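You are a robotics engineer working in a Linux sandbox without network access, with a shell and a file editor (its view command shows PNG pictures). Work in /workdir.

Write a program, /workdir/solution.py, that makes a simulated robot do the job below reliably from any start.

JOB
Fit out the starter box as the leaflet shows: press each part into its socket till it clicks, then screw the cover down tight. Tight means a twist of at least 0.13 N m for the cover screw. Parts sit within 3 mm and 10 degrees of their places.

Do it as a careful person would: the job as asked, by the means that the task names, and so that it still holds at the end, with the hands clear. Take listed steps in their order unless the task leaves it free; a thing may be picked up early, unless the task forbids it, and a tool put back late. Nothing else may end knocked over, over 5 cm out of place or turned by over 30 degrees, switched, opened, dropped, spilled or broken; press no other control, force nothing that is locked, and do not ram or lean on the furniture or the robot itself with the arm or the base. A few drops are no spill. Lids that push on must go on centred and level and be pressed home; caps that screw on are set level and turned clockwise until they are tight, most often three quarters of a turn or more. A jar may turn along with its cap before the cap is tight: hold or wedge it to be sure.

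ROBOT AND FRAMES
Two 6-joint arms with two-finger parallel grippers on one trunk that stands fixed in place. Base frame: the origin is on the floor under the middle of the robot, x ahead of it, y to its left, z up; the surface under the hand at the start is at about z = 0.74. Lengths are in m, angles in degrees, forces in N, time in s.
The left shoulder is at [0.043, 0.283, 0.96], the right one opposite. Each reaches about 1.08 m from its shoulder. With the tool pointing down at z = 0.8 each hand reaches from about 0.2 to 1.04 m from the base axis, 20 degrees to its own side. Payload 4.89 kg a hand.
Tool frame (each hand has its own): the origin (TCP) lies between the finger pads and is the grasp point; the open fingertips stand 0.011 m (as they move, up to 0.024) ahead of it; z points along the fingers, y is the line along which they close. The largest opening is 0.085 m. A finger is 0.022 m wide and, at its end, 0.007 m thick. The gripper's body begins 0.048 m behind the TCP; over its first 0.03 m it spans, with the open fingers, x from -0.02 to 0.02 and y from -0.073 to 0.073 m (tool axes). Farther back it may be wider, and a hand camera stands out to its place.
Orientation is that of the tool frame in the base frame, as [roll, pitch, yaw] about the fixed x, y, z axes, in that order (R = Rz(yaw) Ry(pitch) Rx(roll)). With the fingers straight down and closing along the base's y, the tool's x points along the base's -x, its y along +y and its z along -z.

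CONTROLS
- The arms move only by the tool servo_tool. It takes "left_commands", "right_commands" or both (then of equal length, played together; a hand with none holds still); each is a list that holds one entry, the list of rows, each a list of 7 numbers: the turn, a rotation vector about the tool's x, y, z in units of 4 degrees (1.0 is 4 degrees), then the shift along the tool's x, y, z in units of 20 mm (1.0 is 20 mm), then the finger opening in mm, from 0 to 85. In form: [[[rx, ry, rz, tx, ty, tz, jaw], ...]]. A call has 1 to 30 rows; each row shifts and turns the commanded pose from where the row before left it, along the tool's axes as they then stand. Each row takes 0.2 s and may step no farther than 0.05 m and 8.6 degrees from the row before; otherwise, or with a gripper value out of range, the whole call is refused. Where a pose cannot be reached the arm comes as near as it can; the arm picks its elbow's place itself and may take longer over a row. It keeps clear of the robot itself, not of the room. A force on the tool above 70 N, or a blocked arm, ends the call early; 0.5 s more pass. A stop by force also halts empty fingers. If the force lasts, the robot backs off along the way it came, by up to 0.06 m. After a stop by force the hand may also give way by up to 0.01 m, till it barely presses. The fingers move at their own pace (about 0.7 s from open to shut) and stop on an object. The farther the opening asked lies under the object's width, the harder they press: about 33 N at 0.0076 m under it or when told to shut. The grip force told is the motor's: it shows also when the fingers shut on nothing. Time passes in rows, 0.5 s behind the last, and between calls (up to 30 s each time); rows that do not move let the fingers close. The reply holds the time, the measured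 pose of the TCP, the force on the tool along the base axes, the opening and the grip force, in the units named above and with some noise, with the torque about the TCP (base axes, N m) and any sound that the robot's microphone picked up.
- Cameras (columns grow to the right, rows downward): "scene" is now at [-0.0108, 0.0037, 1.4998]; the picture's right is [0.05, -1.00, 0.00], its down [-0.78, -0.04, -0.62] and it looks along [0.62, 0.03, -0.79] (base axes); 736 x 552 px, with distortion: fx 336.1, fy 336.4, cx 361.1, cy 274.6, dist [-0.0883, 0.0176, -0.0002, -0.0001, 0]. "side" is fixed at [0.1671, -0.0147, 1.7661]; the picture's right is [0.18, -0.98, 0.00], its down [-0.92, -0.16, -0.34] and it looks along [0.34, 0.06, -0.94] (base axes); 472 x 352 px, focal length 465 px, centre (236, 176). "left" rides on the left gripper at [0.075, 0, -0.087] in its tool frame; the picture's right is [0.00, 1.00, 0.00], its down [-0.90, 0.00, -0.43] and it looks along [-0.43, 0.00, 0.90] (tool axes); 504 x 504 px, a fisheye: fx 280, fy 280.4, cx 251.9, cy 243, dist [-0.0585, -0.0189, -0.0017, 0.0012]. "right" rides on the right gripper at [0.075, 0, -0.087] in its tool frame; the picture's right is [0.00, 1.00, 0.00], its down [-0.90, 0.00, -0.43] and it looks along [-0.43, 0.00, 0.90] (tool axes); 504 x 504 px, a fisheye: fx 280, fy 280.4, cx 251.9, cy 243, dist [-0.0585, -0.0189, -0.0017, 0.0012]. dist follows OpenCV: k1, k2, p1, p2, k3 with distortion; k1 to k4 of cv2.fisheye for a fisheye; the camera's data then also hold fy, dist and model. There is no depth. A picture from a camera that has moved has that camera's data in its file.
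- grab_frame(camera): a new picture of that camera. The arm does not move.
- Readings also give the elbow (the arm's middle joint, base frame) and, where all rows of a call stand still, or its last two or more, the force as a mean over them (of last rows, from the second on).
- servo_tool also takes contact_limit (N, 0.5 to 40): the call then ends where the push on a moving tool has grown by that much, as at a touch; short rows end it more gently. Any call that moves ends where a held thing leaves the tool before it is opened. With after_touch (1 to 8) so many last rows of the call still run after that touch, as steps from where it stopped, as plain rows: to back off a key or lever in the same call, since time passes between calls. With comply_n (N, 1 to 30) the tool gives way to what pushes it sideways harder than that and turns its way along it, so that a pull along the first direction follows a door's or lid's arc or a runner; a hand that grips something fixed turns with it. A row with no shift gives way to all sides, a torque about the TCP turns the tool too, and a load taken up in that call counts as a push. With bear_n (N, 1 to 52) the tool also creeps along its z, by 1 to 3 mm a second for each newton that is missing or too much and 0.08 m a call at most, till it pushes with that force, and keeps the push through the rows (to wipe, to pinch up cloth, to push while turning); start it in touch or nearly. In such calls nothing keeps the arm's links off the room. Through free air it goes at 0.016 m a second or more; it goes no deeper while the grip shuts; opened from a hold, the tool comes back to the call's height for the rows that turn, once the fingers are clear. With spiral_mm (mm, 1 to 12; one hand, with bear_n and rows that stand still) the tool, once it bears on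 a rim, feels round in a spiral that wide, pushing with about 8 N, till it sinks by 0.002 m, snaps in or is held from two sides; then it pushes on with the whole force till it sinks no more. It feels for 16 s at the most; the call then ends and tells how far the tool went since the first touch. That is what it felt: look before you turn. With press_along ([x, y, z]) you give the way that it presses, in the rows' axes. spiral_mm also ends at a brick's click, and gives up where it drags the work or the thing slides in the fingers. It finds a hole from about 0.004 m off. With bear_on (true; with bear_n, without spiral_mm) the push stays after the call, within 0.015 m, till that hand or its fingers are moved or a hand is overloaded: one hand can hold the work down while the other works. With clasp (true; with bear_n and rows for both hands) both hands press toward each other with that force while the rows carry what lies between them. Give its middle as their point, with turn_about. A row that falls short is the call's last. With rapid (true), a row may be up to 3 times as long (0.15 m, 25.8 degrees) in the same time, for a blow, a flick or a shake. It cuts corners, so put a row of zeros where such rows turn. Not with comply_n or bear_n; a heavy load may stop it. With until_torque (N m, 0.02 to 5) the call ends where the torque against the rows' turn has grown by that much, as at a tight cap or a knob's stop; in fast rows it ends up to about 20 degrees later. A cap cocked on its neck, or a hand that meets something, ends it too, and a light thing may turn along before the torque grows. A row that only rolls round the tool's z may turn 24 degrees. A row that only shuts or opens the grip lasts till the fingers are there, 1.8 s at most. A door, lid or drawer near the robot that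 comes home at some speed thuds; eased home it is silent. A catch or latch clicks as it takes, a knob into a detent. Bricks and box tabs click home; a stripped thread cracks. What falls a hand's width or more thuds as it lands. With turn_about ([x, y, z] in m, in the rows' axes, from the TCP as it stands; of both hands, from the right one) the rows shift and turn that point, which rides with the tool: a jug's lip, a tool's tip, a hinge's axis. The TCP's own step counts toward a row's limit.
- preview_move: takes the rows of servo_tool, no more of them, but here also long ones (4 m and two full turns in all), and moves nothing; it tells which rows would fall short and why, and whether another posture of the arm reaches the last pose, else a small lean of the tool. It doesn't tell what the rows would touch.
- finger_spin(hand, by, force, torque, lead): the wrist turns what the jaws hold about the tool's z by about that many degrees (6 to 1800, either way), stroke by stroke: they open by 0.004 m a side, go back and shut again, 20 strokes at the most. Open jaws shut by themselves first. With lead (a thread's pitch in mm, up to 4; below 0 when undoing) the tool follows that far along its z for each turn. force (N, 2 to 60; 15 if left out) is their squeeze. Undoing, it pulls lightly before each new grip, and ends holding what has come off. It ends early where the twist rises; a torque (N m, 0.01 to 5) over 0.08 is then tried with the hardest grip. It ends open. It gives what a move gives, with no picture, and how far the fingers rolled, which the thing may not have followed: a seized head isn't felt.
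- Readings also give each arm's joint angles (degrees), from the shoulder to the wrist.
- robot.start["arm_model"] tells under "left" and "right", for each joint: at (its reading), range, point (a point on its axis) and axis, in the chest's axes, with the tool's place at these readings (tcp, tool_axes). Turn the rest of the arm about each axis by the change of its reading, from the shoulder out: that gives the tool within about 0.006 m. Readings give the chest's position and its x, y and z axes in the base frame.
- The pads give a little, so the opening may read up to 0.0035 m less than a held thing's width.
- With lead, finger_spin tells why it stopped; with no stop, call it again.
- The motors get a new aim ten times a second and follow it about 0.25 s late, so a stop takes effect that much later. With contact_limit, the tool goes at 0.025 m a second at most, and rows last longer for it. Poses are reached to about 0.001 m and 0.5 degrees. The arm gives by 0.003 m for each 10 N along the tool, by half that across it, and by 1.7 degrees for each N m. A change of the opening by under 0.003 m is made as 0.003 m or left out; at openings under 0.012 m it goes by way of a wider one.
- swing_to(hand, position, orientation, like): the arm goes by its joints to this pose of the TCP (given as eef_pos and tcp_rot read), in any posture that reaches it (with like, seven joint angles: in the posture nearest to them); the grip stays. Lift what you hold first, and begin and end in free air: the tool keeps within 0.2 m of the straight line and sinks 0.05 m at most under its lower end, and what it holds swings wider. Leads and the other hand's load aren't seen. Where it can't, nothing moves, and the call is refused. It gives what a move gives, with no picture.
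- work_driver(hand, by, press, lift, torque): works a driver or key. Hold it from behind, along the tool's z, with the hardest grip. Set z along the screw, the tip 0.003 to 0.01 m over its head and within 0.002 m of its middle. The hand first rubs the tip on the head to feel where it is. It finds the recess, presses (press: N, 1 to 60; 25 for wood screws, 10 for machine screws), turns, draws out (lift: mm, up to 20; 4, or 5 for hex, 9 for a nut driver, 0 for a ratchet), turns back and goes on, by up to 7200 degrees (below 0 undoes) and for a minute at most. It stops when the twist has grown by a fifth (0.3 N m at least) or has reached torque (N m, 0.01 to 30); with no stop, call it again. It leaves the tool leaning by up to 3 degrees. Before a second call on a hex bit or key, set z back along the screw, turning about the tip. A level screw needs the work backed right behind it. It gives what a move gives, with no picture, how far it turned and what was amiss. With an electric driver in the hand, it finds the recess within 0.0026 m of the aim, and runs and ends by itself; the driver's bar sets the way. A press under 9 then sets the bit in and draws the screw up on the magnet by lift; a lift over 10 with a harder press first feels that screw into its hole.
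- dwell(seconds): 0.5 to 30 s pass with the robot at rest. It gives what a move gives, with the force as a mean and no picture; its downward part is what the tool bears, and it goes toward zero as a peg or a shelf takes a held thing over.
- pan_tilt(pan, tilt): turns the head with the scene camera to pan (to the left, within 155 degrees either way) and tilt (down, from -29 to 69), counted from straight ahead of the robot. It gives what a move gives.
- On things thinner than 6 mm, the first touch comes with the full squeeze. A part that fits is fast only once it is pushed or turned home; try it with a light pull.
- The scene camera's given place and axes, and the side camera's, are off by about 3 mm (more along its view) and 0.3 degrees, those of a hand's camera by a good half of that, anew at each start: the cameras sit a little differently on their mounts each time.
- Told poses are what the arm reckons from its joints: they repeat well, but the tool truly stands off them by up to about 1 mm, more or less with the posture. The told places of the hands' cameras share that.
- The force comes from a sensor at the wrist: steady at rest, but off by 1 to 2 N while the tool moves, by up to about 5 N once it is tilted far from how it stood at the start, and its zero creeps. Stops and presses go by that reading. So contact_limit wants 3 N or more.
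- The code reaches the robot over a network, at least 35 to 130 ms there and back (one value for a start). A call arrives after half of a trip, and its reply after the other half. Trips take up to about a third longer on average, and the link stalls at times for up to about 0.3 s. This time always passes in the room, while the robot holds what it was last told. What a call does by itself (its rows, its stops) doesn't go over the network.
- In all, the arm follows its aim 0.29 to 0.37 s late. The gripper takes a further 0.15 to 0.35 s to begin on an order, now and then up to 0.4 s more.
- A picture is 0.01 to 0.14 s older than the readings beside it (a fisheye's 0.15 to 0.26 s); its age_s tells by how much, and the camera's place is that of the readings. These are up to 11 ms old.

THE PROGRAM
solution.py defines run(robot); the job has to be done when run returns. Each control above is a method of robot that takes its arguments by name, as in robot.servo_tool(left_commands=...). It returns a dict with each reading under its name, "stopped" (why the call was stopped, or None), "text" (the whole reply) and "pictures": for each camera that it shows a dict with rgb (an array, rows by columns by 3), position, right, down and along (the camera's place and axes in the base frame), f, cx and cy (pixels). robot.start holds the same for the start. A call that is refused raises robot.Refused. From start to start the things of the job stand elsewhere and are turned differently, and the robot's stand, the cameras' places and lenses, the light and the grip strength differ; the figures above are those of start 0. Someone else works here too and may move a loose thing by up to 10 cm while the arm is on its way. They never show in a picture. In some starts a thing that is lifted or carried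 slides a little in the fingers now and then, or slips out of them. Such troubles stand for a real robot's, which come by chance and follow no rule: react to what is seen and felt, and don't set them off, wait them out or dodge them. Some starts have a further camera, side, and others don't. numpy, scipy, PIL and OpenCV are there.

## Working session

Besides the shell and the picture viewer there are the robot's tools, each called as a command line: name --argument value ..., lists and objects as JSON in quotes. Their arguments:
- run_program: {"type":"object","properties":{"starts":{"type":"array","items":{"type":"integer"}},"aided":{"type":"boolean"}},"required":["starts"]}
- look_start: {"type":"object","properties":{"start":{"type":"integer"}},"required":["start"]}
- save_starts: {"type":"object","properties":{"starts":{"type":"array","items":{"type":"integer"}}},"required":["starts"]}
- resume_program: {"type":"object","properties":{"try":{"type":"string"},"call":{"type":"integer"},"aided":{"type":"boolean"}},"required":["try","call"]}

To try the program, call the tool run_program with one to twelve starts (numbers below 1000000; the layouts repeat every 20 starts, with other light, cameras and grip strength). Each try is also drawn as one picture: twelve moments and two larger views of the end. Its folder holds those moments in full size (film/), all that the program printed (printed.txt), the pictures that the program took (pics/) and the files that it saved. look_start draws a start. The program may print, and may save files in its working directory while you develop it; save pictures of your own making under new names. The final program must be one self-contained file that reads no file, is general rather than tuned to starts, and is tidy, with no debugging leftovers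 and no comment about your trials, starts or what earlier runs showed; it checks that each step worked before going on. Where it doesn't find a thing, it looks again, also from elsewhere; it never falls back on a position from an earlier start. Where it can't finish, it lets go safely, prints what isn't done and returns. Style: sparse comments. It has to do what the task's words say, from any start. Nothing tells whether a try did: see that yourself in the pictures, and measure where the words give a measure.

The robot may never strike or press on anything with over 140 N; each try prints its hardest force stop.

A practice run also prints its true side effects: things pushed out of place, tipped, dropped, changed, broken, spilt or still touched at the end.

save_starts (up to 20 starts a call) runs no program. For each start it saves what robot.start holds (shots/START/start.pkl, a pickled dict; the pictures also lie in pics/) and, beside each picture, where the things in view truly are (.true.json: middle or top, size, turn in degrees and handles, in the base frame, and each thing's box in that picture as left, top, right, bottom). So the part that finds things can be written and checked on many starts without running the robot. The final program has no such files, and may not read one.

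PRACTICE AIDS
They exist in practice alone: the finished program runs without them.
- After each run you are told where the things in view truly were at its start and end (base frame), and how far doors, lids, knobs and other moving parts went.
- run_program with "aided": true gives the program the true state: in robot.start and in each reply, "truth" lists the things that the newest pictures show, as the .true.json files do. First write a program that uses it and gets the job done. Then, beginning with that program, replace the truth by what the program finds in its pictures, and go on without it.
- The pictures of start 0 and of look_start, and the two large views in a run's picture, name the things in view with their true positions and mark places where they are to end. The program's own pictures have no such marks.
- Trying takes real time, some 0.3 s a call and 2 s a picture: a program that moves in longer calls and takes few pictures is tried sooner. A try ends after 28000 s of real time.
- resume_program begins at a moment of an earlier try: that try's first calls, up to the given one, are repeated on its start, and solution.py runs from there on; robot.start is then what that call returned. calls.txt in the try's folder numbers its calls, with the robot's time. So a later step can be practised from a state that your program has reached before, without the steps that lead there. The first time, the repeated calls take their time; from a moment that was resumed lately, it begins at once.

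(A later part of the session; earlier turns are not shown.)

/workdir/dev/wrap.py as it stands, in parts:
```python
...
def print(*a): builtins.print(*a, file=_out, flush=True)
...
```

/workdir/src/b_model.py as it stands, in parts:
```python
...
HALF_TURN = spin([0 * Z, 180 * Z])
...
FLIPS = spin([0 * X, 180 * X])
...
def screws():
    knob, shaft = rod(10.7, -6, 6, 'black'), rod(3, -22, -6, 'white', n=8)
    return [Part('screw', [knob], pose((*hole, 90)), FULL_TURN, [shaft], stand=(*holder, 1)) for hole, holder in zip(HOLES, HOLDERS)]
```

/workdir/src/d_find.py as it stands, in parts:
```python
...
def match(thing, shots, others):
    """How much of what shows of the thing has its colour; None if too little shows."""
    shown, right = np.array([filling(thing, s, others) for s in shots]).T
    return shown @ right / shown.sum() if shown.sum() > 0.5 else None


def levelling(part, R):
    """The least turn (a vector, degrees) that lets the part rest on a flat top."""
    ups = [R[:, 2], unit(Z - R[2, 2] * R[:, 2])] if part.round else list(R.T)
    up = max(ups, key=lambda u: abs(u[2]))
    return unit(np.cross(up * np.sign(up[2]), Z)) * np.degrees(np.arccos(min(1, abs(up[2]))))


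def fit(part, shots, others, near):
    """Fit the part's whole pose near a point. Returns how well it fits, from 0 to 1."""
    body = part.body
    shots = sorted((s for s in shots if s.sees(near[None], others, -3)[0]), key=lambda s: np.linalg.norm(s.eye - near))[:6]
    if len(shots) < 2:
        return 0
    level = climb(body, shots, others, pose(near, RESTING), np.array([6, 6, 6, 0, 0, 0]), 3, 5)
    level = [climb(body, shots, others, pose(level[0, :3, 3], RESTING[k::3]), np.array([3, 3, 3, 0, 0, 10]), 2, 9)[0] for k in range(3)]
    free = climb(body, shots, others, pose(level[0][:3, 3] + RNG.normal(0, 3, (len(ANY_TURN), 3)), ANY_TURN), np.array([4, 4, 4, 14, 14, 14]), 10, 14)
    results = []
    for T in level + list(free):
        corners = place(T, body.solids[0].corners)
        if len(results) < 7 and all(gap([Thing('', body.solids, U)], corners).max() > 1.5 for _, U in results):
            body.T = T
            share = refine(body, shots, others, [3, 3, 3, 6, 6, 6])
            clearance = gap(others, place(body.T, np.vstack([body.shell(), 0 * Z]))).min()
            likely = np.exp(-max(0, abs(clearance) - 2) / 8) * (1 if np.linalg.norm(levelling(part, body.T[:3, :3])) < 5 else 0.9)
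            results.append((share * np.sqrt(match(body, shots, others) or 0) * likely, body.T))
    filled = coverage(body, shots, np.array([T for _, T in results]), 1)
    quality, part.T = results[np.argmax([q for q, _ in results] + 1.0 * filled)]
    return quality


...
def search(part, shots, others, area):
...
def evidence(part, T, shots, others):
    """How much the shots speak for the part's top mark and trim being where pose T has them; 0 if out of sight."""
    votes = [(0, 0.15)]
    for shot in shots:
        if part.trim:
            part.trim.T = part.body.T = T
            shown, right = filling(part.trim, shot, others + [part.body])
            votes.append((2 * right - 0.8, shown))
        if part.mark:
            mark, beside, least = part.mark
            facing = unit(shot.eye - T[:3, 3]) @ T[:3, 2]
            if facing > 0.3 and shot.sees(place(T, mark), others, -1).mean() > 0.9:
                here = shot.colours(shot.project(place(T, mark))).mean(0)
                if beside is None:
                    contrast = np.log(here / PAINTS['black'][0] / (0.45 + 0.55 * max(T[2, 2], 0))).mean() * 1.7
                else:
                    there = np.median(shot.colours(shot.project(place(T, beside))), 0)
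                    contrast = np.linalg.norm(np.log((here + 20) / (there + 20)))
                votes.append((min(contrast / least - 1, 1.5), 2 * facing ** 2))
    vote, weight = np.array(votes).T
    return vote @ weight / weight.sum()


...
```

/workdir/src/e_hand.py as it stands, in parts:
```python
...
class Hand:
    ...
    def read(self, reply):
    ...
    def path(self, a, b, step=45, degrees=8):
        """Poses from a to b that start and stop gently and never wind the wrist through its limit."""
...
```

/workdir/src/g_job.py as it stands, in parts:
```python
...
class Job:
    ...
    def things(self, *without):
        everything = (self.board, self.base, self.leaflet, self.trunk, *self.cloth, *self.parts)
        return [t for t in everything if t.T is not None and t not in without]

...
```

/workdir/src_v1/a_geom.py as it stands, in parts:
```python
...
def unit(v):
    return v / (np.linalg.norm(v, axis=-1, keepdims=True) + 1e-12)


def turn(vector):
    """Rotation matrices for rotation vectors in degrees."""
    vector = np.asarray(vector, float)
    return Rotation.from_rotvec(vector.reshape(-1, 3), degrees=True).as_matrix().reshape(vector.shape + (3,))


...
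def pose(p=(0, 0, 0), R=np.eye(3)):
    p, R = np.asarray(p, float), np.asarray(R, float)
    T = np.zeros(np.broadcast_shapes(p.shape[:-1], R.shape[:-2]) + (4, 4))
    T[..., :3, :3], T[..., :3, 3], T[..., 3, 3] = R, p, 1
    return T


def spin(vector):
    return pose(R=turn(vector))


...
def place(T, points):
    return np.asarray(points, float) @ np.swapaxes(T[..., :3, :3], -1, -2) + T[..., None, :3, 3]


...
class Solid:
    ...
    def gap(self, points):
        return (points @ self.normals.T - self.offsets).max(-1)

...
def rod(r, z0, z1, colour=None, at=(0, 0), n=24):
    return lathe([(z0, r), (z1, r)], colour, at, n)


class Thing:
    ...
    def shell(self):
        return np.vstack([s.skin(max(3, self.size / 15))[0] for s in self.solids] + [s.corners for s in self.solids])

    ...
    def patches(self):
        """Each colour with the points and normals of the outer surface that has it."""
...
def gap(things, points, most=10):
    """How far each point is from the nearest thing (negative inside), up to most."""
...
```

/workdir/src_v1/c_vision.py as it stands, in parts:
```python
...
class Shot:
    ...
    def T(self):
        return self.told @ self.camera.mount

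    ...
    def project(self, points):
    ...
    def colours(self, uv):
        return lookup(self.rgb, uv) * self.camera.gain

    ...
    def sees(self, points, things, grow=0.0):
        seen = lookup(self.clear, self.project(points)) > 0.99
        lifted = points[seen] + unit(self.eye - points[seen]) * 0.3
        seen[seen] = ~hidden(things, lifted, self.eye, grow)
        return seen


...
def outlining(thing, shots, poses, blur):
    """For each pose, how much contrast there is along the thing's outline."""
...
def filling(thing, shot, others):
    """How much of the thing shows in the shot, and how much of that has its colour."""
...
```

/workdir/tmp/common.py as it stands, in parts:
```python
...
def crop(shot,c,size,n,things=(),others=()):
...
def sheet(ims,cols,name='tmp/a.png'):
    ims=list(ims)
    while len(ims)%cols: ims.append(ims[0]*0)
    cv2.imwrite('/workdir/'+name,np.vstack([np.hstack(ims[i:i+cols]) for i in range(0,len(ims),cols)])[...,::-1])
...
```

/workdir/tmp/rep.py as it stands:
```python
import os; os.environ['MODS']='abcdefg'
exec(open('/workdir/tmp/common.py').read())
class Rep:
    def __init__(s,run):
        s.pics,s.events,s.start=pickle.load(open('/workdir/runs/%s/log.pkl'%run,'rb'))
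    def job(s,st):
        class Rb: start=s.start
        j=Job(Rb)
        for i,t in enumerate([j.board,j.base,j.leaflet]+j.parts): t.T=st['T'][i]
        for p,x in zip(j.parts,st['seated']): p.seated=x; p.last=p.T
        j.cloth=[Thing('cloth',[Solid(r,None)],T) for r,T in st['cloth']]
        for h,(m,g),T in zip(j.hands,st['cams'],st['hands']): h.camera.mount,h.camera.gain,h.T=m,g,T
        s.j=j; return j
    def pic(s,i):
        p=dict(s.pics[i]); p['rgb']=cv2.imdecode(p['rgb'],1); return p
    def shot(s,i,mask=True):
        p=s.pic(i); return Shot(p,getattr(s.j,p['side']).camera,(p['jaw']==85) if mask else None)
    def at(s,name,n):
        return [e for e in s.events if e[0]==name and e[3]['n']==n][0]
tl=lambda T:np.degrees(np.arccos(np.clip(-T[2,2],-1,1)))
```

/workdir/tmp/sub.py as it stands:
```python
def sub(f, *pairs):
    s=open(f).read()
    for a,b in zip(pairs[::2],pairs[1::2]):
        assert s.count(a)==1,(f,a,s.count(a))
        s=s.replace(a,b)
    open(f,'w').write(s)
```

```bash
cd /workdir && sed -n 15,40p runs/014_start7/log.txt | cut -c1-170; echo; sed -n 74,84p runs/014_start4/log.txt | cut -c1-170; sed -n 133,138p runs/014_start4/log.txt | cut -c1-170; echo; sed -n 78,96p runs/014_start8/log.txt | cut -c1-170; sed -n 137,156p runs/014_start8/log.txt | cut -c1-170; for k in 4 5 6 7 8 9; do grep -A9 "identify air switch" runs/014_start$k/log.txt | grep -A5 "bring_in" | cut -c1-140 | grep -v "identify\|choose"; done
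```

```text
  t252 #30 choose w14 merit 8.7 tilt 0>4 up[ 0.  1. -0.] hold[ 0.1 -1.5  0. ] room 3.0 2.6 (0s)
  t267 #31 grip right w13.3 (0s)
  t275 #32 follow_base [0.2 0.1 0. ] | ['[-16.4 103.  105.4] up[0. 1. 0.] err[0.2 0.5 0. ] tilt 90/9'] (0s)
      t276 r [-13.6  58.4  88.9] F[ 0.5  0.2 -0.3] w0.0 | stopped in row 6 (right hand): the held thing left the tool; | 
fuse: it slipped out of the fingers
  t301 #36 identify fuse n4 True q0.37 ev0.00 [-15.3  57.6  22.3] up[-0.1  1.  -0. ] err[ 0.4  0.1 -1. ] tilt 90/7 (9s)
  t327 #40 identify fuse n4 True q0.39 ev0.00 [-15.3  57.5  22.9] up[ 1. -0. -0.] err[ 0.4 -0.  -0.4] tilt 90/7 (1s)
  t327 #40 choose w14 merit 8.0 tilt 0>2 up[1. 0. 0.] hold[0. 0. 0.] room 1.8 2.9 (0s)
      t350 r [-14.   58.2  53.5] F[-0.1 -0.6 10. ] w0.0 |  | snap
fuse: the grip missed
  t374 #45 identify fuse n4 True q0.37 ev0.00 [-14.4  57.7  23.2] up[-0.  1.  0.] err[ 0.3  0.2 -0.1] tilt 90/3 (1s)
  t374 #45 choose w14 merit 8.4 tilt 0>2 up[ 0.  1. -0.] hold[0. 0. 0.] room 2.7 2.9 (0s)
fuse: the grip missed
  t422 #50 identify fuse n4 True q0.42 ev0.00 [-14.5  57.9  23.2] up[-0.1  1.  -0. ] err[ 0.2  0.5 -0.2] tilt 90/3 (1s)
  t422 #50 choose w14 merit 9.3 tilt 0>3 up[0. 1. 0.] hold[0. 0. 0.] room 2.6 1.4 (0s)
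fuse: the grip missed
  t459 #55 identify fuse n4 True q0.41 ev0.00 [-14.5  58.   23.1] up[0. 1. 0.] err[ 0.2  0.5 -0.2] tilt 90/3 (1s)
  t459 #55 choose w14 merit 11.6 tilt 8>8 up[0. 1. 0.] hold[-0.1 -1.5  0.2] room 1.0 1.4 (0s)
  t484 #56 grip right w13.7 (0s)
      t488 r [-13.2  17.2 132. ] F[-0.1  0.5 -0.5] w14.0 |  | pop
  t488 #57 follow_base [ 1.5 -0.   0. ] | ['[-14.3  14.1 109.8] up[0. 1. 0.] err[0.4 0.6 2.5] tilt 90/16'] (0s)
      t497 r [-13.5  62.2  57.1] F[ 0.  -0.1  0. ] w13.7 | stopped in row 9 (right hand): TOUCH; the commanded pose now | 
  t497 #57 bring_in high 11.9 (0s)
      t507 r [-14.8  63.6  50.7] F[ 1.  -0.2  0.7] w13.7 | stopped in row 6 (right hand): it sank and bears again, or i | 
      t528 r [-14.7  57.6  59. ] F[0.1 0.2 0.9] w0.0 | stopped in row 6 (right hand): TOUCH; the commanded pose now | 
      t529 r [-13.8  57.7  58. ] F[-5.5 -6.5 26.9] w0.0 |  | snap

  t834 #82 follow_base [0.4 0.3 0. ] | ['[ 61.9 -20.9 107.3] up[-0.  0.  1.] err[ 0.4 -0.1 -0.6] tilt 0/0'] (0s)
      t844 r [30.2 10.6 56.5] F[0.8 0.3 1. ] w39.5 | stopped in row 10 (right hand): TOUCH; the commanded pose no | 
  t844 #82 bring_in high 8.8 (0s)
      t847 r [32.1 10.1 51.1] F[-2.3 -1.   5.9] w35.9 | stopped in row 6 (right hand): it sank and bears again, or i | 
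      t849 r [32.  10.9 49.3] F[-8.9 -4.6 35. ] w35.9 |  | snap
  t854 #82 install SEATED (0s)
  t880 #86 identify capacitor n4 False q0.04 ev0.00 none (1s)
  t902 #90 identify capacitor n4 True q0.12 ev1.30 [ 99.5 102.6  15.9] up[ 0.1  1.  -0. ] err[-0.  -0.5 -1. ] tilt 90/90 (9s)
  t928 #94 identify capacitor n4 True q0.48 ev1.34 [ 99.3 102.5  16.9] up[-0.2 -1.  -0. ] err[-0.2 -0.6 -0. ] tilt 90/90 (1s)
  t928 #94 choose w34 merit 17.4 tilt 45>45 up[0. 0. 1.] hold[-0.4 -2.1  6.4] room 4.0 6.0 (2s)
  t956 #95 grip left w33.6 (0s)
  t1516 #142 install  (0s)
  t1544 #146 identify cover n4 False q0.33 ev0.00 none (4s)
  t1562 #150 identify cover n4 True q0.64 ev0.11 [ 0.4  0.  85.3] up[-0. -0.  1.] err[-0.1 -0.1 -0.6] tilt 0/0 (4s)
  t1583 #154 identify cover n4 True q0.72 ev0.01 [ 0.5  0.2 85.5] up[-0. -0.  1.] err[ 0.   0.1 -0.4] tilt 0/0 (4s)
  t1615 #158 identify screw n4 True q0.53 ev0.00 [-46.5 147.2  22.4] up[ 0. -0.  1.] err[ 0.1  0.1 -0.5] tilt 0/0 (1s)
  t1615 #158 choose w21 merit 10.3 tilt 0>0 up[0. 0. 1.] hold[ 0.   0.  -7.5] room 4.9 6.0 (0s)

  t920 #85 install SEATED (0s)
  t944 #89 identify air switch n4 True q0.54 ev1.43 [ 165.8 -303.6   -3.3] up[0. 0. 1.] err[-4.2  5.9 -1.1] tilt 0/0 (2s)
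  t944 #89 choose w40 merit 8.0 tilt 0>0 up[0. 0. 1.] hold[ 2.9 -0.8 -1.5] room 3.3 2.4 (0s)
  t967 #90 grip right w40.0 (0s)
  t973 #91 follow_base [0.3 0.3 0. ] | ['[ 74.1  -1.3 105.8] up[-0. -0.  1.] err[-4.1  5.8 -1. ] tilt 0/0'] (0s)
      t983 r [32.6  9.4 53.5] F[-1.   0.3  0.7] w40.0 | stopped in row 10 (right hand): TOUCH; the commanded pose no | 
  t983 #91 bring_in high 6.2 (0s)
  t1024 #91 install NOT SEATED (0s)
  t1046 #95 identify air switch n4 True q0.50 ev1.03 [29.8  9.3 32.5] up[0. 0. 1.] err[-0.5  0.3 -0.2] tilt 0/2 (3s)
  t1046 #95 choose w40 merit 8.1 tilt 0>0 up[0. 0. 1.] hold[ 0.   0.  -1.5] room 6.0 2.4 (0s)
  t1066 #96 grip right w38.0 (0s)
  t1073 #97 follow_base [-0.6 -0.   0. ] | ['[ 69.  -12.6 106.2] up[ 0. -0.  1.] err[ 0.9  0.5 -0.5] tilt 0/3'] (0s)
      t1083 r [29.2 10.4 57.6] F[-0.2 -0.1 -0.4] w37.6 | stopped in row 10 (right hand): TOUCH; the commanded pose no | 
  t1083 #97 bring_in high 8.8 (0s)
      t1086 r [29.9 11.1 48.9] F[-1.5 -1.   0.6] w37.6 | stopped in row 6 (right hand): it sank and bears again, or i | snap
  t1089 #97 install SEATED (0s)
  t1117 #101 identify capacitor n4 True q0.39 ev0.00 [ 132.5 -379.3   -0.1] up[ 0.  1. -0.] err[-0.1  0.   0.1] tilt 90/90 (1s)
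  t1117 #101 choose w34 merit 18.4 tilt 30>60 up[0. 0. 1.] hold[-0.1 -5.2 -3. ] room 5.0 6.0 (1s)
  t1144 #102 grip right w34.0 (0s)
  t1588 #137 install  (0s)
  t1616 #141 identify cover n4 False q0.25 ev0.00 none (4s)
  t1634 #145 identify cover n4 False q0.27 ev0.00 none (3s)
  t1659 #149 identify cover n4 False q0.33 ev0.00 none (4s)
  t1684 #153 identify cover n4 False q0.27 ev0.00 none (4s)
  t1706 #156 identify cover n3 False q0.39 ev0.00 none (3s)
  t1718 #158 identify cover n2 False q0.00 ev0.00 none (2s)
  t1743 #162 identify cover n4 True q0.58 ev0.66 [225.  170.   75.8] up[-0.  0.  1.] err[224.2 170.6 -10. ] tilt 0/0 (3s)
  t1743 #162 identify cover n0 False q0.58 ev0.00 none (0s)
  t1765 #165 identify cover n3 False q0.00 ev0.00 none (3s)
  t1790 #169 identify cover n4 False q0.35 ev0.00 none (4s)
  t1815 #173 identify cover n4 False q0.23 ev0.00 none (4s)
  t1837 #176 identify cover n3 True q0.63 ev-0.01 [-0.6  1.3 86. ] up[-0.  0.  1.] err[-0.8  1.   0.2] tilt 0/0 (3s)
  t1858 #180 identify cover n4 False q0.40 ev0.00 none (4s)
  t1877 #184 identify cover n4 False q0.31 ev0.00 none (4s)
  t1901 #188 identify cover n4 True q0.46 ev0.01 [-1.2 -0.4 82.9] up[-0.  0.  1.] err[-1.4 -0.7 -2.9] tilt 0/0 (4s)
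  t1923 #192 identify cover n4 True q0.71 ev-0.12 [-0.3  0.3 85.8] up[-0.  0.  1.] err[-0.5  0.  -0. ] tilt 0/0 (4s)
  t1953 #196 identify screw n4 True q0.56 ev0.00 [-46.7 148.   21.9] up[0. 0. 1.] err[-0.4  0.7 -0.9] tilt 0/0 (1s)
  t1953 #196 choose w21 merit 10.3 tilt 0>0 up[0. 0. 1.] hold[ 0.   0.  -7.5] room 4.5 6.0 (0s)
  t1968 #197 grip left w21.6 (0s)
  t844 #82 bring_in high 8.8 (0s)
      t847 r [32.1 10.1 51.1] F[-2.3 -1.   5.9] w35.9 | stopped in row 6 (right hand): it sank and bears again, or i | 
      t849 r [32.  10.9 49.3] F[-8.9 -4.6 35. ] w35.9 |  | snap
  t854 #82 install SEATED (0s)
  t875 #82 bring_in high 12.7 (0s)
      t880 r [31.2 10.6 52.5] F[0.5 1.7 1.8] w36.0 | stopped in row 6 (right hand): it sank and bears again, or i | 
      t882 r [31.  10.8 49.3] F[-10.2  -4.2  33.8] w36.0 |  | snap
  t887 #82 install SEATED (0s)
  t1011 #95 bring_in high 7.5 (0s)
      t1015 r [30.4 10.3 49.1] F[0.9 0.7 2.7] w38.1 | stopped in row 6 (right hand): it sank and bears again, or i | snap
  t1018 #95 install SEATED (0s)
  t1292 #125 bring_in high 8.3 (0s)
      t1296 l [31.9  8.5 50.3] F[-0.8 -0.2  1.2] w36.0 | stopped in row 6 (left hand): it sank and bears again, or is | snap
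  t1298 #125 install SEATED (0s)
  t983 #91 bring_in high 6.2 (0s)
  t1024 #91 install NOT SEATED (0s)
  t1066 #96 grip right w38.0 (0s)
  t1073 #97 follow_base [-0.6 -0.   0. ] | ['[ 69.  -12.6 106.2] up[ 0. -0.  1.] err[ 0.9  0.5 -0.5] tilt 0/3'] (0s)
--
  t1083 #97 bring_in high 8.8 (0s)
      t1086 r [29.9 11.1 48.9] F[-1.5 -1.   0.6] w37.6 | stopped in row 6 (right hand): it sank and bears again, or i | snap
  t1089 #97 install SEATED (0s)
  t1143 #102 bring_in high 8.5 (0s)
      t1147 r [31.2 10.2 46.6] F[-0.2 -1.   3.3] w39.7 | stopped in row 6 (right hand): it sank and bears again, or i | snap
  t1149 #102 install SEATED (0s)
```

```bash
cd /workdir && cat > tmp/t19.py <<'EOF'
exec(open('/workdir/tmp/rep.py').read())
ims=[]
r=Rep('014_start7')
for n in (198,203,209,214,225):
    e=r.at('identify',n); j=r.job(e[2]); 
    t=min([t for t in r.pics[n-1]['truth'] if t['name']=='cover screw'],key=lambda t:np.linalg.norm(np.array(t['centre'])*1000-j.parts[11].T[:3,3])); print(n,t)
    for i in range(n-4,n): ims.append(crop(r.shot(i),np.array(t['centre'])*1000,60,240))
r=Rep('014_start8'); e=r.at('identify',89); j=r.job(e[3])
for i in range(85,89): ims.append(crop(r.shot(i),j.parts[6].T[:3,3],90,240,[j.parts[6]]))
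sheet([ims[(i//8)*4+i%4+(12 if i%8>=4 else 0)] for i in range(24)],8)
EOF
python tmp/t19.py
```

```text
198 {'name': 'cover screw', 'centre': [0.498, 0.242, 0.772], 'size': [0.022, 0.022, 0.027], 'yaw': -90.0, 'tilt': 0, 'foot_top_z': [0.759, 0.786]}
203 {'name': 'cover screw', 'centre': [0.369, -0.032, 0.751], 'size': [0.022, 0.022, 0.027], 'yaw': -180.0, 'tilt': 90, 'foot_top_z': [0.736, 0.766]}
209 {'name': 'cover screw', 'centre': [0.545, 0.194, 0.839], 'size': [0.022, 0.022, 0.027], 'yaw': 123.0, 'tilt': 0, 'foot_top_z': [0.826, 0.853]}
214 {'name': 'cover screw', 'centre': [0.498, 0.235, 0.785], 'size': [0.022, 0.022, 0.027], 'yaw': 102.0, 'tilt': 117, 'foot_top_z': [0.768, 0.802]}
225 {'name': 'cover screw', 'centre': [0.545, 0.191, 0.846], 'size': [0.022, 0.022, 0.027], 'yaw': -100.0, 'tilt': 2, 'foot_top_z': [0.832, 0.86]}
```

View /workdir/tmp/a.png

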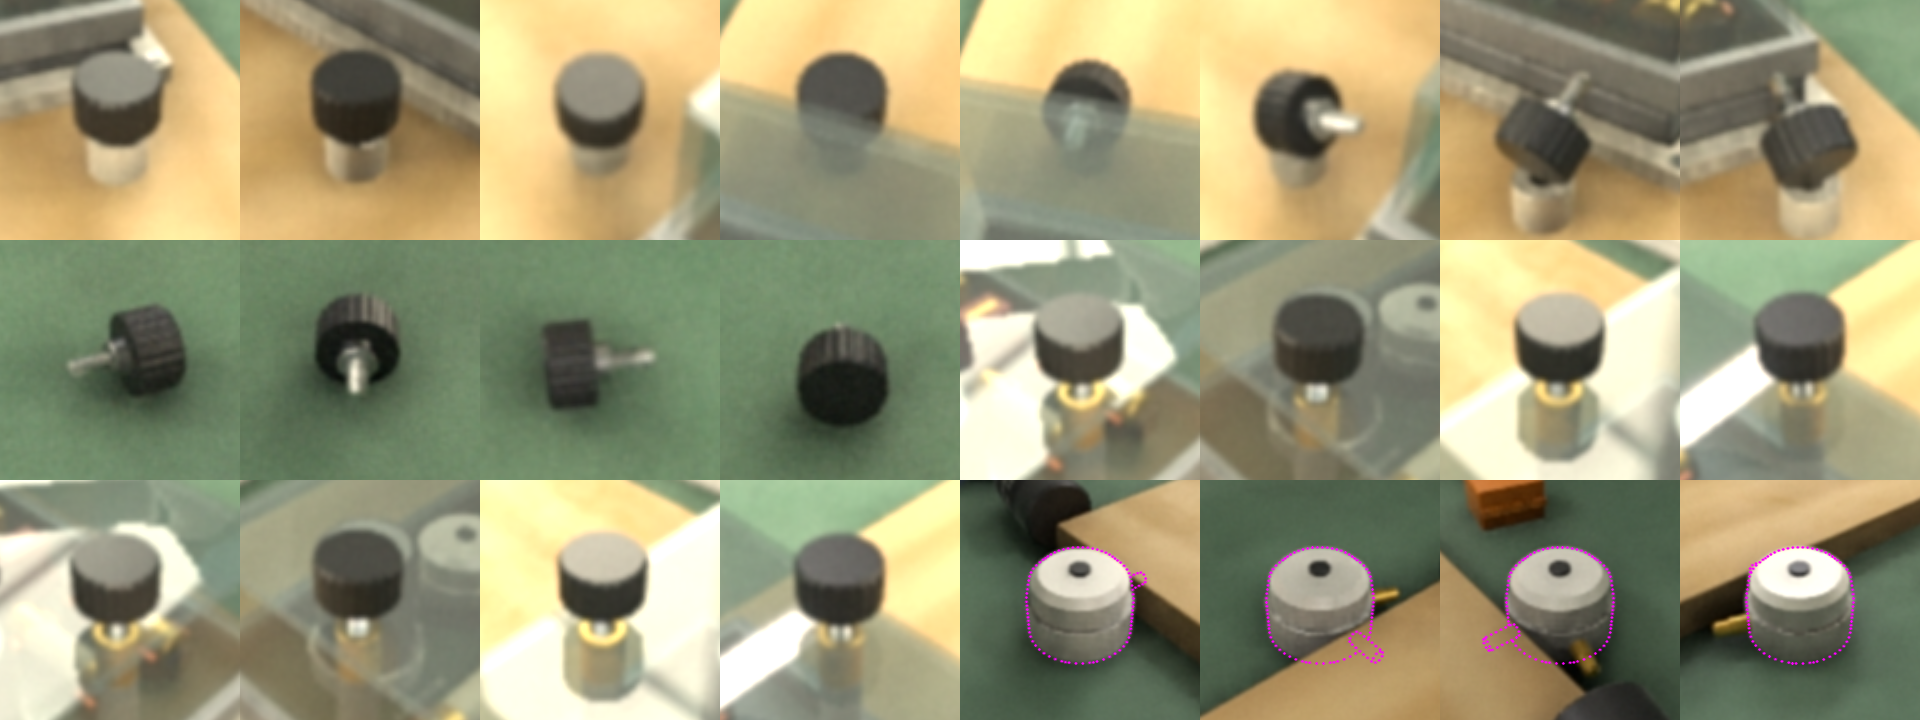

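```bash
cd /workdir && cat > tmp/reg.py <<'EOF'
exec(open('/workdir/tmp/rep.py').read())
import re,glob
NAMES = {'fuse': 'cartridge fuse', 'breaker': 'overload breaker', 'capacitor': 'start capacitor', 'relay': 'start relay', 'cover': 'starter cover', 'screw': 'cover screw'}
def cases(names,runs):
    for run in runs:
        r=Rep(run); L=[l for l in open('/workdir/runs/%s/log.txt'%run) if ' identify ' in l and l.startswith('  t')]
        E=[e for e in r.events if e[0]=='identify']; seen={}
        for e,l in zip(E,L):
            ns=int(re.search(r' n(\d+) ',l).group(1)); n=e[3]['n']; j=r.job(e[2]); part=j.parts[e[1][0]]
            if part.name not in names or ns<2: continue
            seen[e[1][0]]=seen.get(e[1][0],0)+1
            if seen[e[1][0]]>(9 if part.name=='screw' else 99): continue
            ts=[t for p in r.pics[n-ns:n] for t in p['truth'] or [] if t['name']==NAMES.get(part.name,part.name)]
            ref=part.T if part.T is not None else e[3]['T'][3+e[1][0]]
            if not ts: continue
            t=min(ts[::-1],key=lambda t:np.linalg.norm(np.array(t['centre'])*1000-ref[:3,3])) if ref is not None else ts[-1]
            yield run,n,r,j,part,[r.shot(i) for i in range(n-ns,n)],t,part.T is None,l
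def err(part,t):
    c=place(part.T,[(part.low+part.high)/2])[0]; return c-np.array(t['centre'])*1000
RUNS=sorted(d.split('/')[-1] for d in glob.glob('/workdir/runs/*') if os.path.exists(d+'/log.pkl') and d.split('/')[-1]>='013')
EOF
cat > tmp/t20.py <<'EOF'
exec(open('/workdir/tmp/reg.py').read())
for run,n,r,j,part,shots,t,wide,l in cases(sys.argv[1:],RUNS):
    if wide: continue
    others=j.things(part)
    if fit(part,shots,others,part.T[:3,3])<0.2: continue
    turns = spin(np.arange(0, 360, 5)[:, None] * Z) if part.round and len(part.twins) == 1 else HALF_TURN
    poses = (part.T @ FLIPS[:, None] @ turns).reshape(-1, 4, 4); rows=[]
    for T in poses:
        part.T=part.trim.T=part.body.T=T
        f=np.array([filling(part.trim,s,others+[part.body])+(outlining(part.trim,[s],T[None],0.7)[0],) for s in shots])
        w=f[:,0]+1e-9
        rows.append((np.linalg.norm(err(part,t)),w.sum(),w@f[:,1]/w.sum(),w@f[:,2]/w.sum(),gap(others,place(T,part.trim.corners)).min()))
    rows=np.array(rows); good=rows[rows[:,0].argmin()]; bad=rows[(rows[:,0]>good[0]+2.5)&(rows[:,1]>0.5)]
    print(run,n,part.name,'true',good,'| worst', *( [bad[bad[:,2].argmax()][1:],bad[bad[:,3].argmax()][1:]] if len(bad) else []),flush=True)
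EOF
export OMP_NUM_THREADS=1 OPENBLAS_NUM_THREADS=1; python tmp/t20.py "air switch" > tmp/o1 2>&1 & python tmp/t20.py screw > tmp/o2 2>&1; wait; cat tmp/o1; grep -v "true \[.....  0\.  " tmp/o2 | head -30
```

```text
013_start0 99 air switch true [ 0.95  3.14  0.59  0.56 10.  ] | worst [3.44 0.   0.35 7.09] [3.78 0.   0.44 3.37]
013_start0 104 air switch true [ 1.23  1.42  0.42  0.48 -2.34] | worst [ 2.51  0.23  0.38 10.  ] [ 4.    0.    0.38 10.  ]
013_start0 109 air switch true [1.32 2.21 0.45 0.49 6.22] | worst [ 3.11  0.    0.33 10.  ] [ 2.22  0.    0.35 10.  ]
013_start0 115 air switch true [0.07 3.46 0.27 0.56 1.19] | worst [3.24 0.25 0.47 8.76] [3.24 0.   0.52 9.01]
013_start0 121 air switch true [1.2  3.45 0.57 0.62 1.53] | worst [3.24 0.13 0.48 8.69] [3.14 0.   0.49 8.3 ]
013_start1 102 air switch true [1.43 2.88 0.65 0.58 6.57] | worst [ 2.91  0.09  0.35 10.  ] [2.97 0.02 0.42 2.82]
013_start2 80 air switch true [0.37 3.22 0.58 0.45 7.83] | worst [ 3.22  0.18  0.35 10.  ] [ 2.64  0.02  0.37 10.  ]
013_start3 89 air switch true [0.34 2.   0.68 0.5  5.72] | worst [ 1.91  0.16  0.37 10.  ] [ 1.8   0.02  0.37 10.  ]
013_start3 97 air switch true [0.32 2.26 0.85 0.49 6.06] | worst [ 2.9   0.07  0.34 10.  ] [ 2.82  0.01  0.34 10.  ]
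013_start3 103 air switch true [0.3  3.43 0.51 0.61 0.9 ] | worst [3.24 0.16 0.49 8.58] [3.2  0.   0.53 7.95]
013_start3 109 air switch true [0.66 3.46 0.47 0.62 1.56] | worst [3.24 0.22 0.5  9.28] [3.13 0.   0.5  8.09]
014_start4 80 air switch true [0.96 2.67 0.69 0.56 7.2 ] | worst [ 2.8   0.08  0.37 10.  ] [ 2.85  0.02  0.38 10.  ]
014_start5 80 air switch true [0.33 3.   0.83 0.51 6.92] | worst [ 3.06  0.3   0.39 10.  ] [ 3.06  0.3   0.39 10.  ]
014_start6 93 air switch true [1.43 3.   0.72 0.55 7.34] | worst [ 2.8   0.17  0.41 10.  ] [ 2.81  0.07  0.44 10.  ]
014_start7 123 air switch true [0.47 2.83 0.83 0.51 6.6 ] | worst [ 2.45  0.11  0.38 10.  ] [ 2.8   0.02  0.42 10.  ]
014_start8 89 air switch true [1.32 2.89 0.85 0.62 6.12] | worst [ 2.9   0.06  0.42 -2.99] [ 0.74  0.    0.43 -7.96]
014_start8 95 air switch true [0.46 2.69 0.67 0.6  3.28] | worst [ 3.14  0.07  0.46 10.  ] [ 3.17  0.    0.51 10.  ]
014_start9 100 air switch true [1.54 2.87 0.46 0.54 1.53] | worst [ 3.12  0.07  0.33 10.  ] [3.11 0.   0.43 0.91]
013_start2 164 screw true [  1.42   0.     0.     0.31 -13.82] | worst [ 4.    0.16  0.26 10.  ] [ 4.    0.16  0.26 10.  ]
013_start3 164 screw true [  1.57   0.     0.     0.32 -14.55] | worst [ 4.    0.11  0.27 10.  ] [ 4.    0.11  0.27 10.  ]
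013_start3 170 screw true [9.56 3.23 0.53 0.32 9.92] | worst
014_start4 164 screw true [  1.33   0.     0.     0.36 -12.7 ] | worst [ 4.    0.26  0.29 10.  ] [ 4.    0.26  0.29 10.  ]
014_start4 169 screw true [  0.92   0.     0.     0.34 -13.16] | worst [ 4.    0.26  0.29 10.  ] [ 4.    0.26  0.29 10.  ]
014_start4 179 screw true [  0.73   0.     0.     0.34 -12.39] | worst [ 4.    0.28  0.28 10.  ] [ 4.    0.28  0.28 10.  ]
014_start4 184 screw true [  0.31   0.     0.     0.33 -13.03] | worst [ 4.    0.3   0.28 10.  ] [ 4.    0.3   0.28 10.  ]
014_start5 143 screw true [  1.64   0.     0.     0.34 -13.3 ] | worst [ 4.    0.16  0.25 10.  ] [ 4.    0.16  0.25 10.  ]
014_start5 148 screw true [  1.39   0.     0.     0.33 -14.14] | worst [ 4.    0.17  0.26 10.  ] [ 4.    0.17  0.26 10.  ]
014_start5 158 screw true [  0.67   0.     0.     0.27 -12.95] | worst [ 4.    0.23  0.21 10.  ] [ 4.    0.23  0.21 10.  ]
014_start5 163 screw true [  0.63   0.     0.     0.27 -13.32] | worst [ 4.    0.21  0.2  10.  ] [ 4.    0.21  0.2  10.  ]
014_start6 156 screw true [  1.88   0.     0.     0.34 -13.36] | worst [ 4.    0.16  0.27 10.  ] [ 4.    0.16  0.27 10.  ]
014_start6 161 screw true [  1.09   0.     0.     0.33 -13.69] | worst [ 4.    0.17  0.27 10.  ] [ 4.    0.17  0.27 10.  ]
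014_start6 171 screw true [  1.55   0.     0.     0.3  -12.66] | worst [ 4.    0.21  0.24 10.  ] [ 4.    0.21  0.24 10.  ]
014_start6 176 screw true [  1.69   0.     0.     0.3  -13.22] | worst [ 4.    0.18  0.24 10.  ] [ 4.    0.18  0.24 10.  ]
014_start7 203 screw true [1.06 3.34 0.32 0.45 8.69] | worst [3.06 0.   0.24 7.82] [3.06 0.   0.24 7.82]
014_start7 209 screw true [7.5  2.68 0.4  0.37 1.28] | worst [ 3.66  0.65  0.37 10.  ] [ 3.66  0.65  0.37 10.  ]
014_start7 214 screw true [9.64 1.24 0.37 0.46 4.42] | worst [ 4.    0.01  0.29 10.  ] [ 4.    0.01  0.29 10.  ]
014_start7 219 screw true [0.08 3.31 0.25 0.45 8.27] | worst [3.14 0.   0.23 7.68] [3.14 0.   0.23 7.68]
014_start8 202 screw true [  1.44   0.     0.     0.34 -12.85] | worst [ 4.    0.16  0.27 10.  ] [ 4.    0.16  0.27 10.  ]
014_start8 207 screw true [  0.93   0.     0.     0.31 -13.56] | worst [ 4.    0.14  0.27 10.  ] [ 4.    0.14  0.27 10.  ]
014_start8 217 screw true [  1.     0.     0.     0.29 -13.14] | worst [ 4.    0.16  0.21 10.  ] [ 4.    0.16  0.21 10.  ]
014_start8 222 screw true [  0.72   0.     0.     0.27 -13.5 ] | worst [ 4.    0.14  0.21 10.  ] [ 4.    0.14  0.21 10.  ]
014_start9 162 screw true [  1.24   0.     0.     0.3  -11.9 ] | worst [ 4.    0.15  0.22 10.  ] [ 4.    0.15  0.22 10.  ]
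014_start9 167 screw true [  0.88   0.     0.     0.28 -12.49] | worst [ 4.    0.13  0.21 10.  ] [ 4.    0.13  0.21 10.  ]
014_start9 177 screw true [  1.32   0.     0.     0.3  -13.15] | worst [ 4.    0.15  0.21 10.  ] [ 4.    0.15  0.21 10.  ]
014_start9 182 screw true [  0.85   0.     0.     0.28 -13.62] | worst [ 4.    0.16  0.21 10.  ] [ 4.    0.16  0.21 10.  ]
```

```bash
cd /workdir && python - <<'EOF'
exec(open('tmp/sub.py').read())
sub('src/d_find.py',
"""    votes = [(0, 0.15)]
    for shot in shots:
        if part.trim:
            part.trim.T = part.body.T = T
            shown, right = filling(part.trim, shot, others + [part.body])
            votes.append((2 * right - 0.8, shown))
""","""    total = -2.0 if part.trim and gap(others, place(T, part.trim.corners)).min() < -4 else 0.0
    for shot in shots:
        if part.trim:
            part.trim.T = part.body.T = T
            shown, right = filling(part.trim, shot, others + [part.body])
            total += shown * (2 * right + 3 * outlining(part.trim, [shot], T[None], 0.7)[0] - 1.55)
""",
"""                votes.append((min(contrast / least - 1, 1.5), 2 * facing ** 2))
    vote, weight = np.array(votes).T
    return vote @ weight / weight.sum()
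""","""                total += 2 * facing ** 2 * min(contrast / least - 1, 1.5)
    return total
""",
"""            clearance = gap(others, place(body.T, np.vstack([body.shell(), 0 * Z]))).min()
            likely = np.exp(-max(0, abs(clearance) - 2) / 8) * (1 if np.linalg.norm(levelling(part, body.T[:3, :3])) < 5 else 0.9)
            results.append((share * np.sqrt(match(body, shots, others) or 0) * likely, body.T))
""","""            results.append((share * np.sqrt(match(body, shots, others) or 0) * plausible(part, body.T, others), body.T))
""",
"def fit(part,",'''def plausible(part, T, others):
    """Up to 1 for a pose in which the part rests on something, sinks into nothing and isn't its twin."""
    if gap([t for t in others if t.name == part.name], T[None, :3, 3])[0] < 0:
        return 0
    clearance, propped = gap(others, place(T, part.body.shell())).min(), part.body.low[2] - part.low[2]
    level = np.linalg.norm(levelling(part, T[:3, :3])) < 5
    return np.exp(-max(0, clearance - propped - 2, -clearance - 2) / 8) * (1 if level else 0.9)


def fit(part,''')
sub('src/b_model.py',"rod(3, -22, -6, 'white', n=8)","rod(2.3, -21, -6, 'white', n=8)","stand=(*holder, 1)","stand=(*holder, 2)")
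EOF
cat > tmp/t21.py <<'EOF'
exec(open('/workdir/tmp/reg.py').read())
ims=[]
for run,n,r,j,part,shots,t,wide,l in cases(['cover'],RUNS[::2]):
    if t['tilt']>1 or (run=='013_start0' and 166<n): continue
    h=part.body; h.T=pose(np.array(t['centre'])*1000+[0,0,31],turn(t['yaw']*Z))
    col,pts,nr=h.patches()[0]; pts=place(h.T,pts); out=[]
    for s in shots:
        v=(unit(nr)*unit(s.eye-pts)@h.T[:3,:3].T*0+ (unit(nr)@h.T[:3,:3].T)*unit(s.eye-pts)).sum(1)>0.4; v&=s.sees(pts,[])
        if v.sum()>10:
            c=s.colours(s.project(pts[v])); out.append(np.percentile(c,[10,90],axis=0).round().astype(int).tolist())
    print(run,n,out[:2],'%.2f'%(match(h,shots,[]) or 0))
    if len(ims)<48 and n>100: ims+=[crop(s,h.T[:3,3],130,180) for s in shots[:2]]
sheet(ims,8)
EOF
python tmp/t21.py
```

```text
013_start0 8 [[[160, 155, 144], [191, 189, 181]], [[195, 192, 184], [213, 210, 205]]] 0.55
013_start0 165 [[[140, 132, 122], [225, 222, 212]], [[134, 124, 114], [183, 179, 169]]] 0.52
013_start2 8 [[[151, 143, 129], [191, 189, 179]], [[186, 184, 176], [195, 193, 185]]] 0.62
013_start2 153 [[[164, 155, 140], [242, 240, 228]], [[139, 133, 120], [174, 171, 161]]] 0.55
014_start4 8 [[[173, 163, 148], [217, 214, 204]], [[207, 203, 194], [217, 214, 206]]] 0.78
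014_start4 141 [[[166, 155, 140], [245, 242, 230]], [[153, 143, 130], [192, 187, 176]]] 0.72
014_start4 146 [[[143, 139, 125], [219, 217, 210]], [[126, 129, 120], [243, 238, 224]]] 0.50
014_start4 150 [[[173, 172, 162], [193, 192, 182]], [[178, 176, 164], [195, 194, 185]]] 0.47
014_start4 154 [[[136, 133, 120], [208, 206, 200]], [[119, 121, 113], [230, 226, 212]]] 0.51
014_start6 8 [[[146, 138, 126], [185, 183, 176]], [[174, 172, 165], [184, 183, 178]]] 0.46
014_start6 141 [[[152, 144, 132], [226, 225, 217]], [[152, 145, 132], [187, 185, 175]]] 0.51
014_start6 146 [[[106, 104, 94], [174, 174, 170]], [[93, 95, 89], [184, 181, 170]]] 0.23
014_start8 8 [[[157, 150, 137], [204, 203, 194]], [[197, 196, 187], [208, 206, 199]]] 0.63
014_start8 136 [[[151, 142, 131], [226, 225, 216]], [[147, 141, 129], [183, 180, 171]]] 0.54
014_start8 141 [[[112, 110, 100], [190, 189, 184]], [[105, 106, 99], [207, 204, 194]]] 0.25
014_start8 145 [[[156, 155, 146], [178, 178, 170]], [[153, 154, 142], [175, 174, 168]]] 0.19
014_start8 149 [[[140, 139, 130], [171, 171, 164]], [[105, 103, 94], [183, 182, 176]]] 0.19
014_start8 153 [] 0.00
014_start8 156 [[[126, 127, 120], [180, 180, 172]], [[106, 106, 100], [166, 165, 158]]] 0.17
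014_start8 158 [] 0.00
014_start8 162 [[[163, 164, 155], [177, 176, 167]]] 0.20
014_start8 165 [[[105, 102, 92], [173, 174, 167]]] 0.00
014_start8 169 [[[148, 147, 140], [179, 179, 172]], [[108, 106, 96], [189, 188, 182]]] 0.23
014_start8 173 [] 0.00
014_start8 176 [[[121, 122, 115], [176, 176, 168]], [[124, 124, 116], [191, 190, 182]]] 0.20
014_start8 180 [[[114, 111, 102], [189, 189, 183]], [[108, 109, 102], [208, 206, 195]]] 0.24
014_start8 184 [[[150, 149, 142], [171, 171, 163]], [[150, 151, 140], [171, 170, 165]]] 0.20
014_start8 188 [[[153, 153, 145], [184, 184, 176]], [[111, 109, 99], [194, 193, 187]]] 0.27
014_start8 192 [[[109, 106, 97], [184, 184, 179]], [[110, 111, 105], [217, 214, 203]]] 0.24
```

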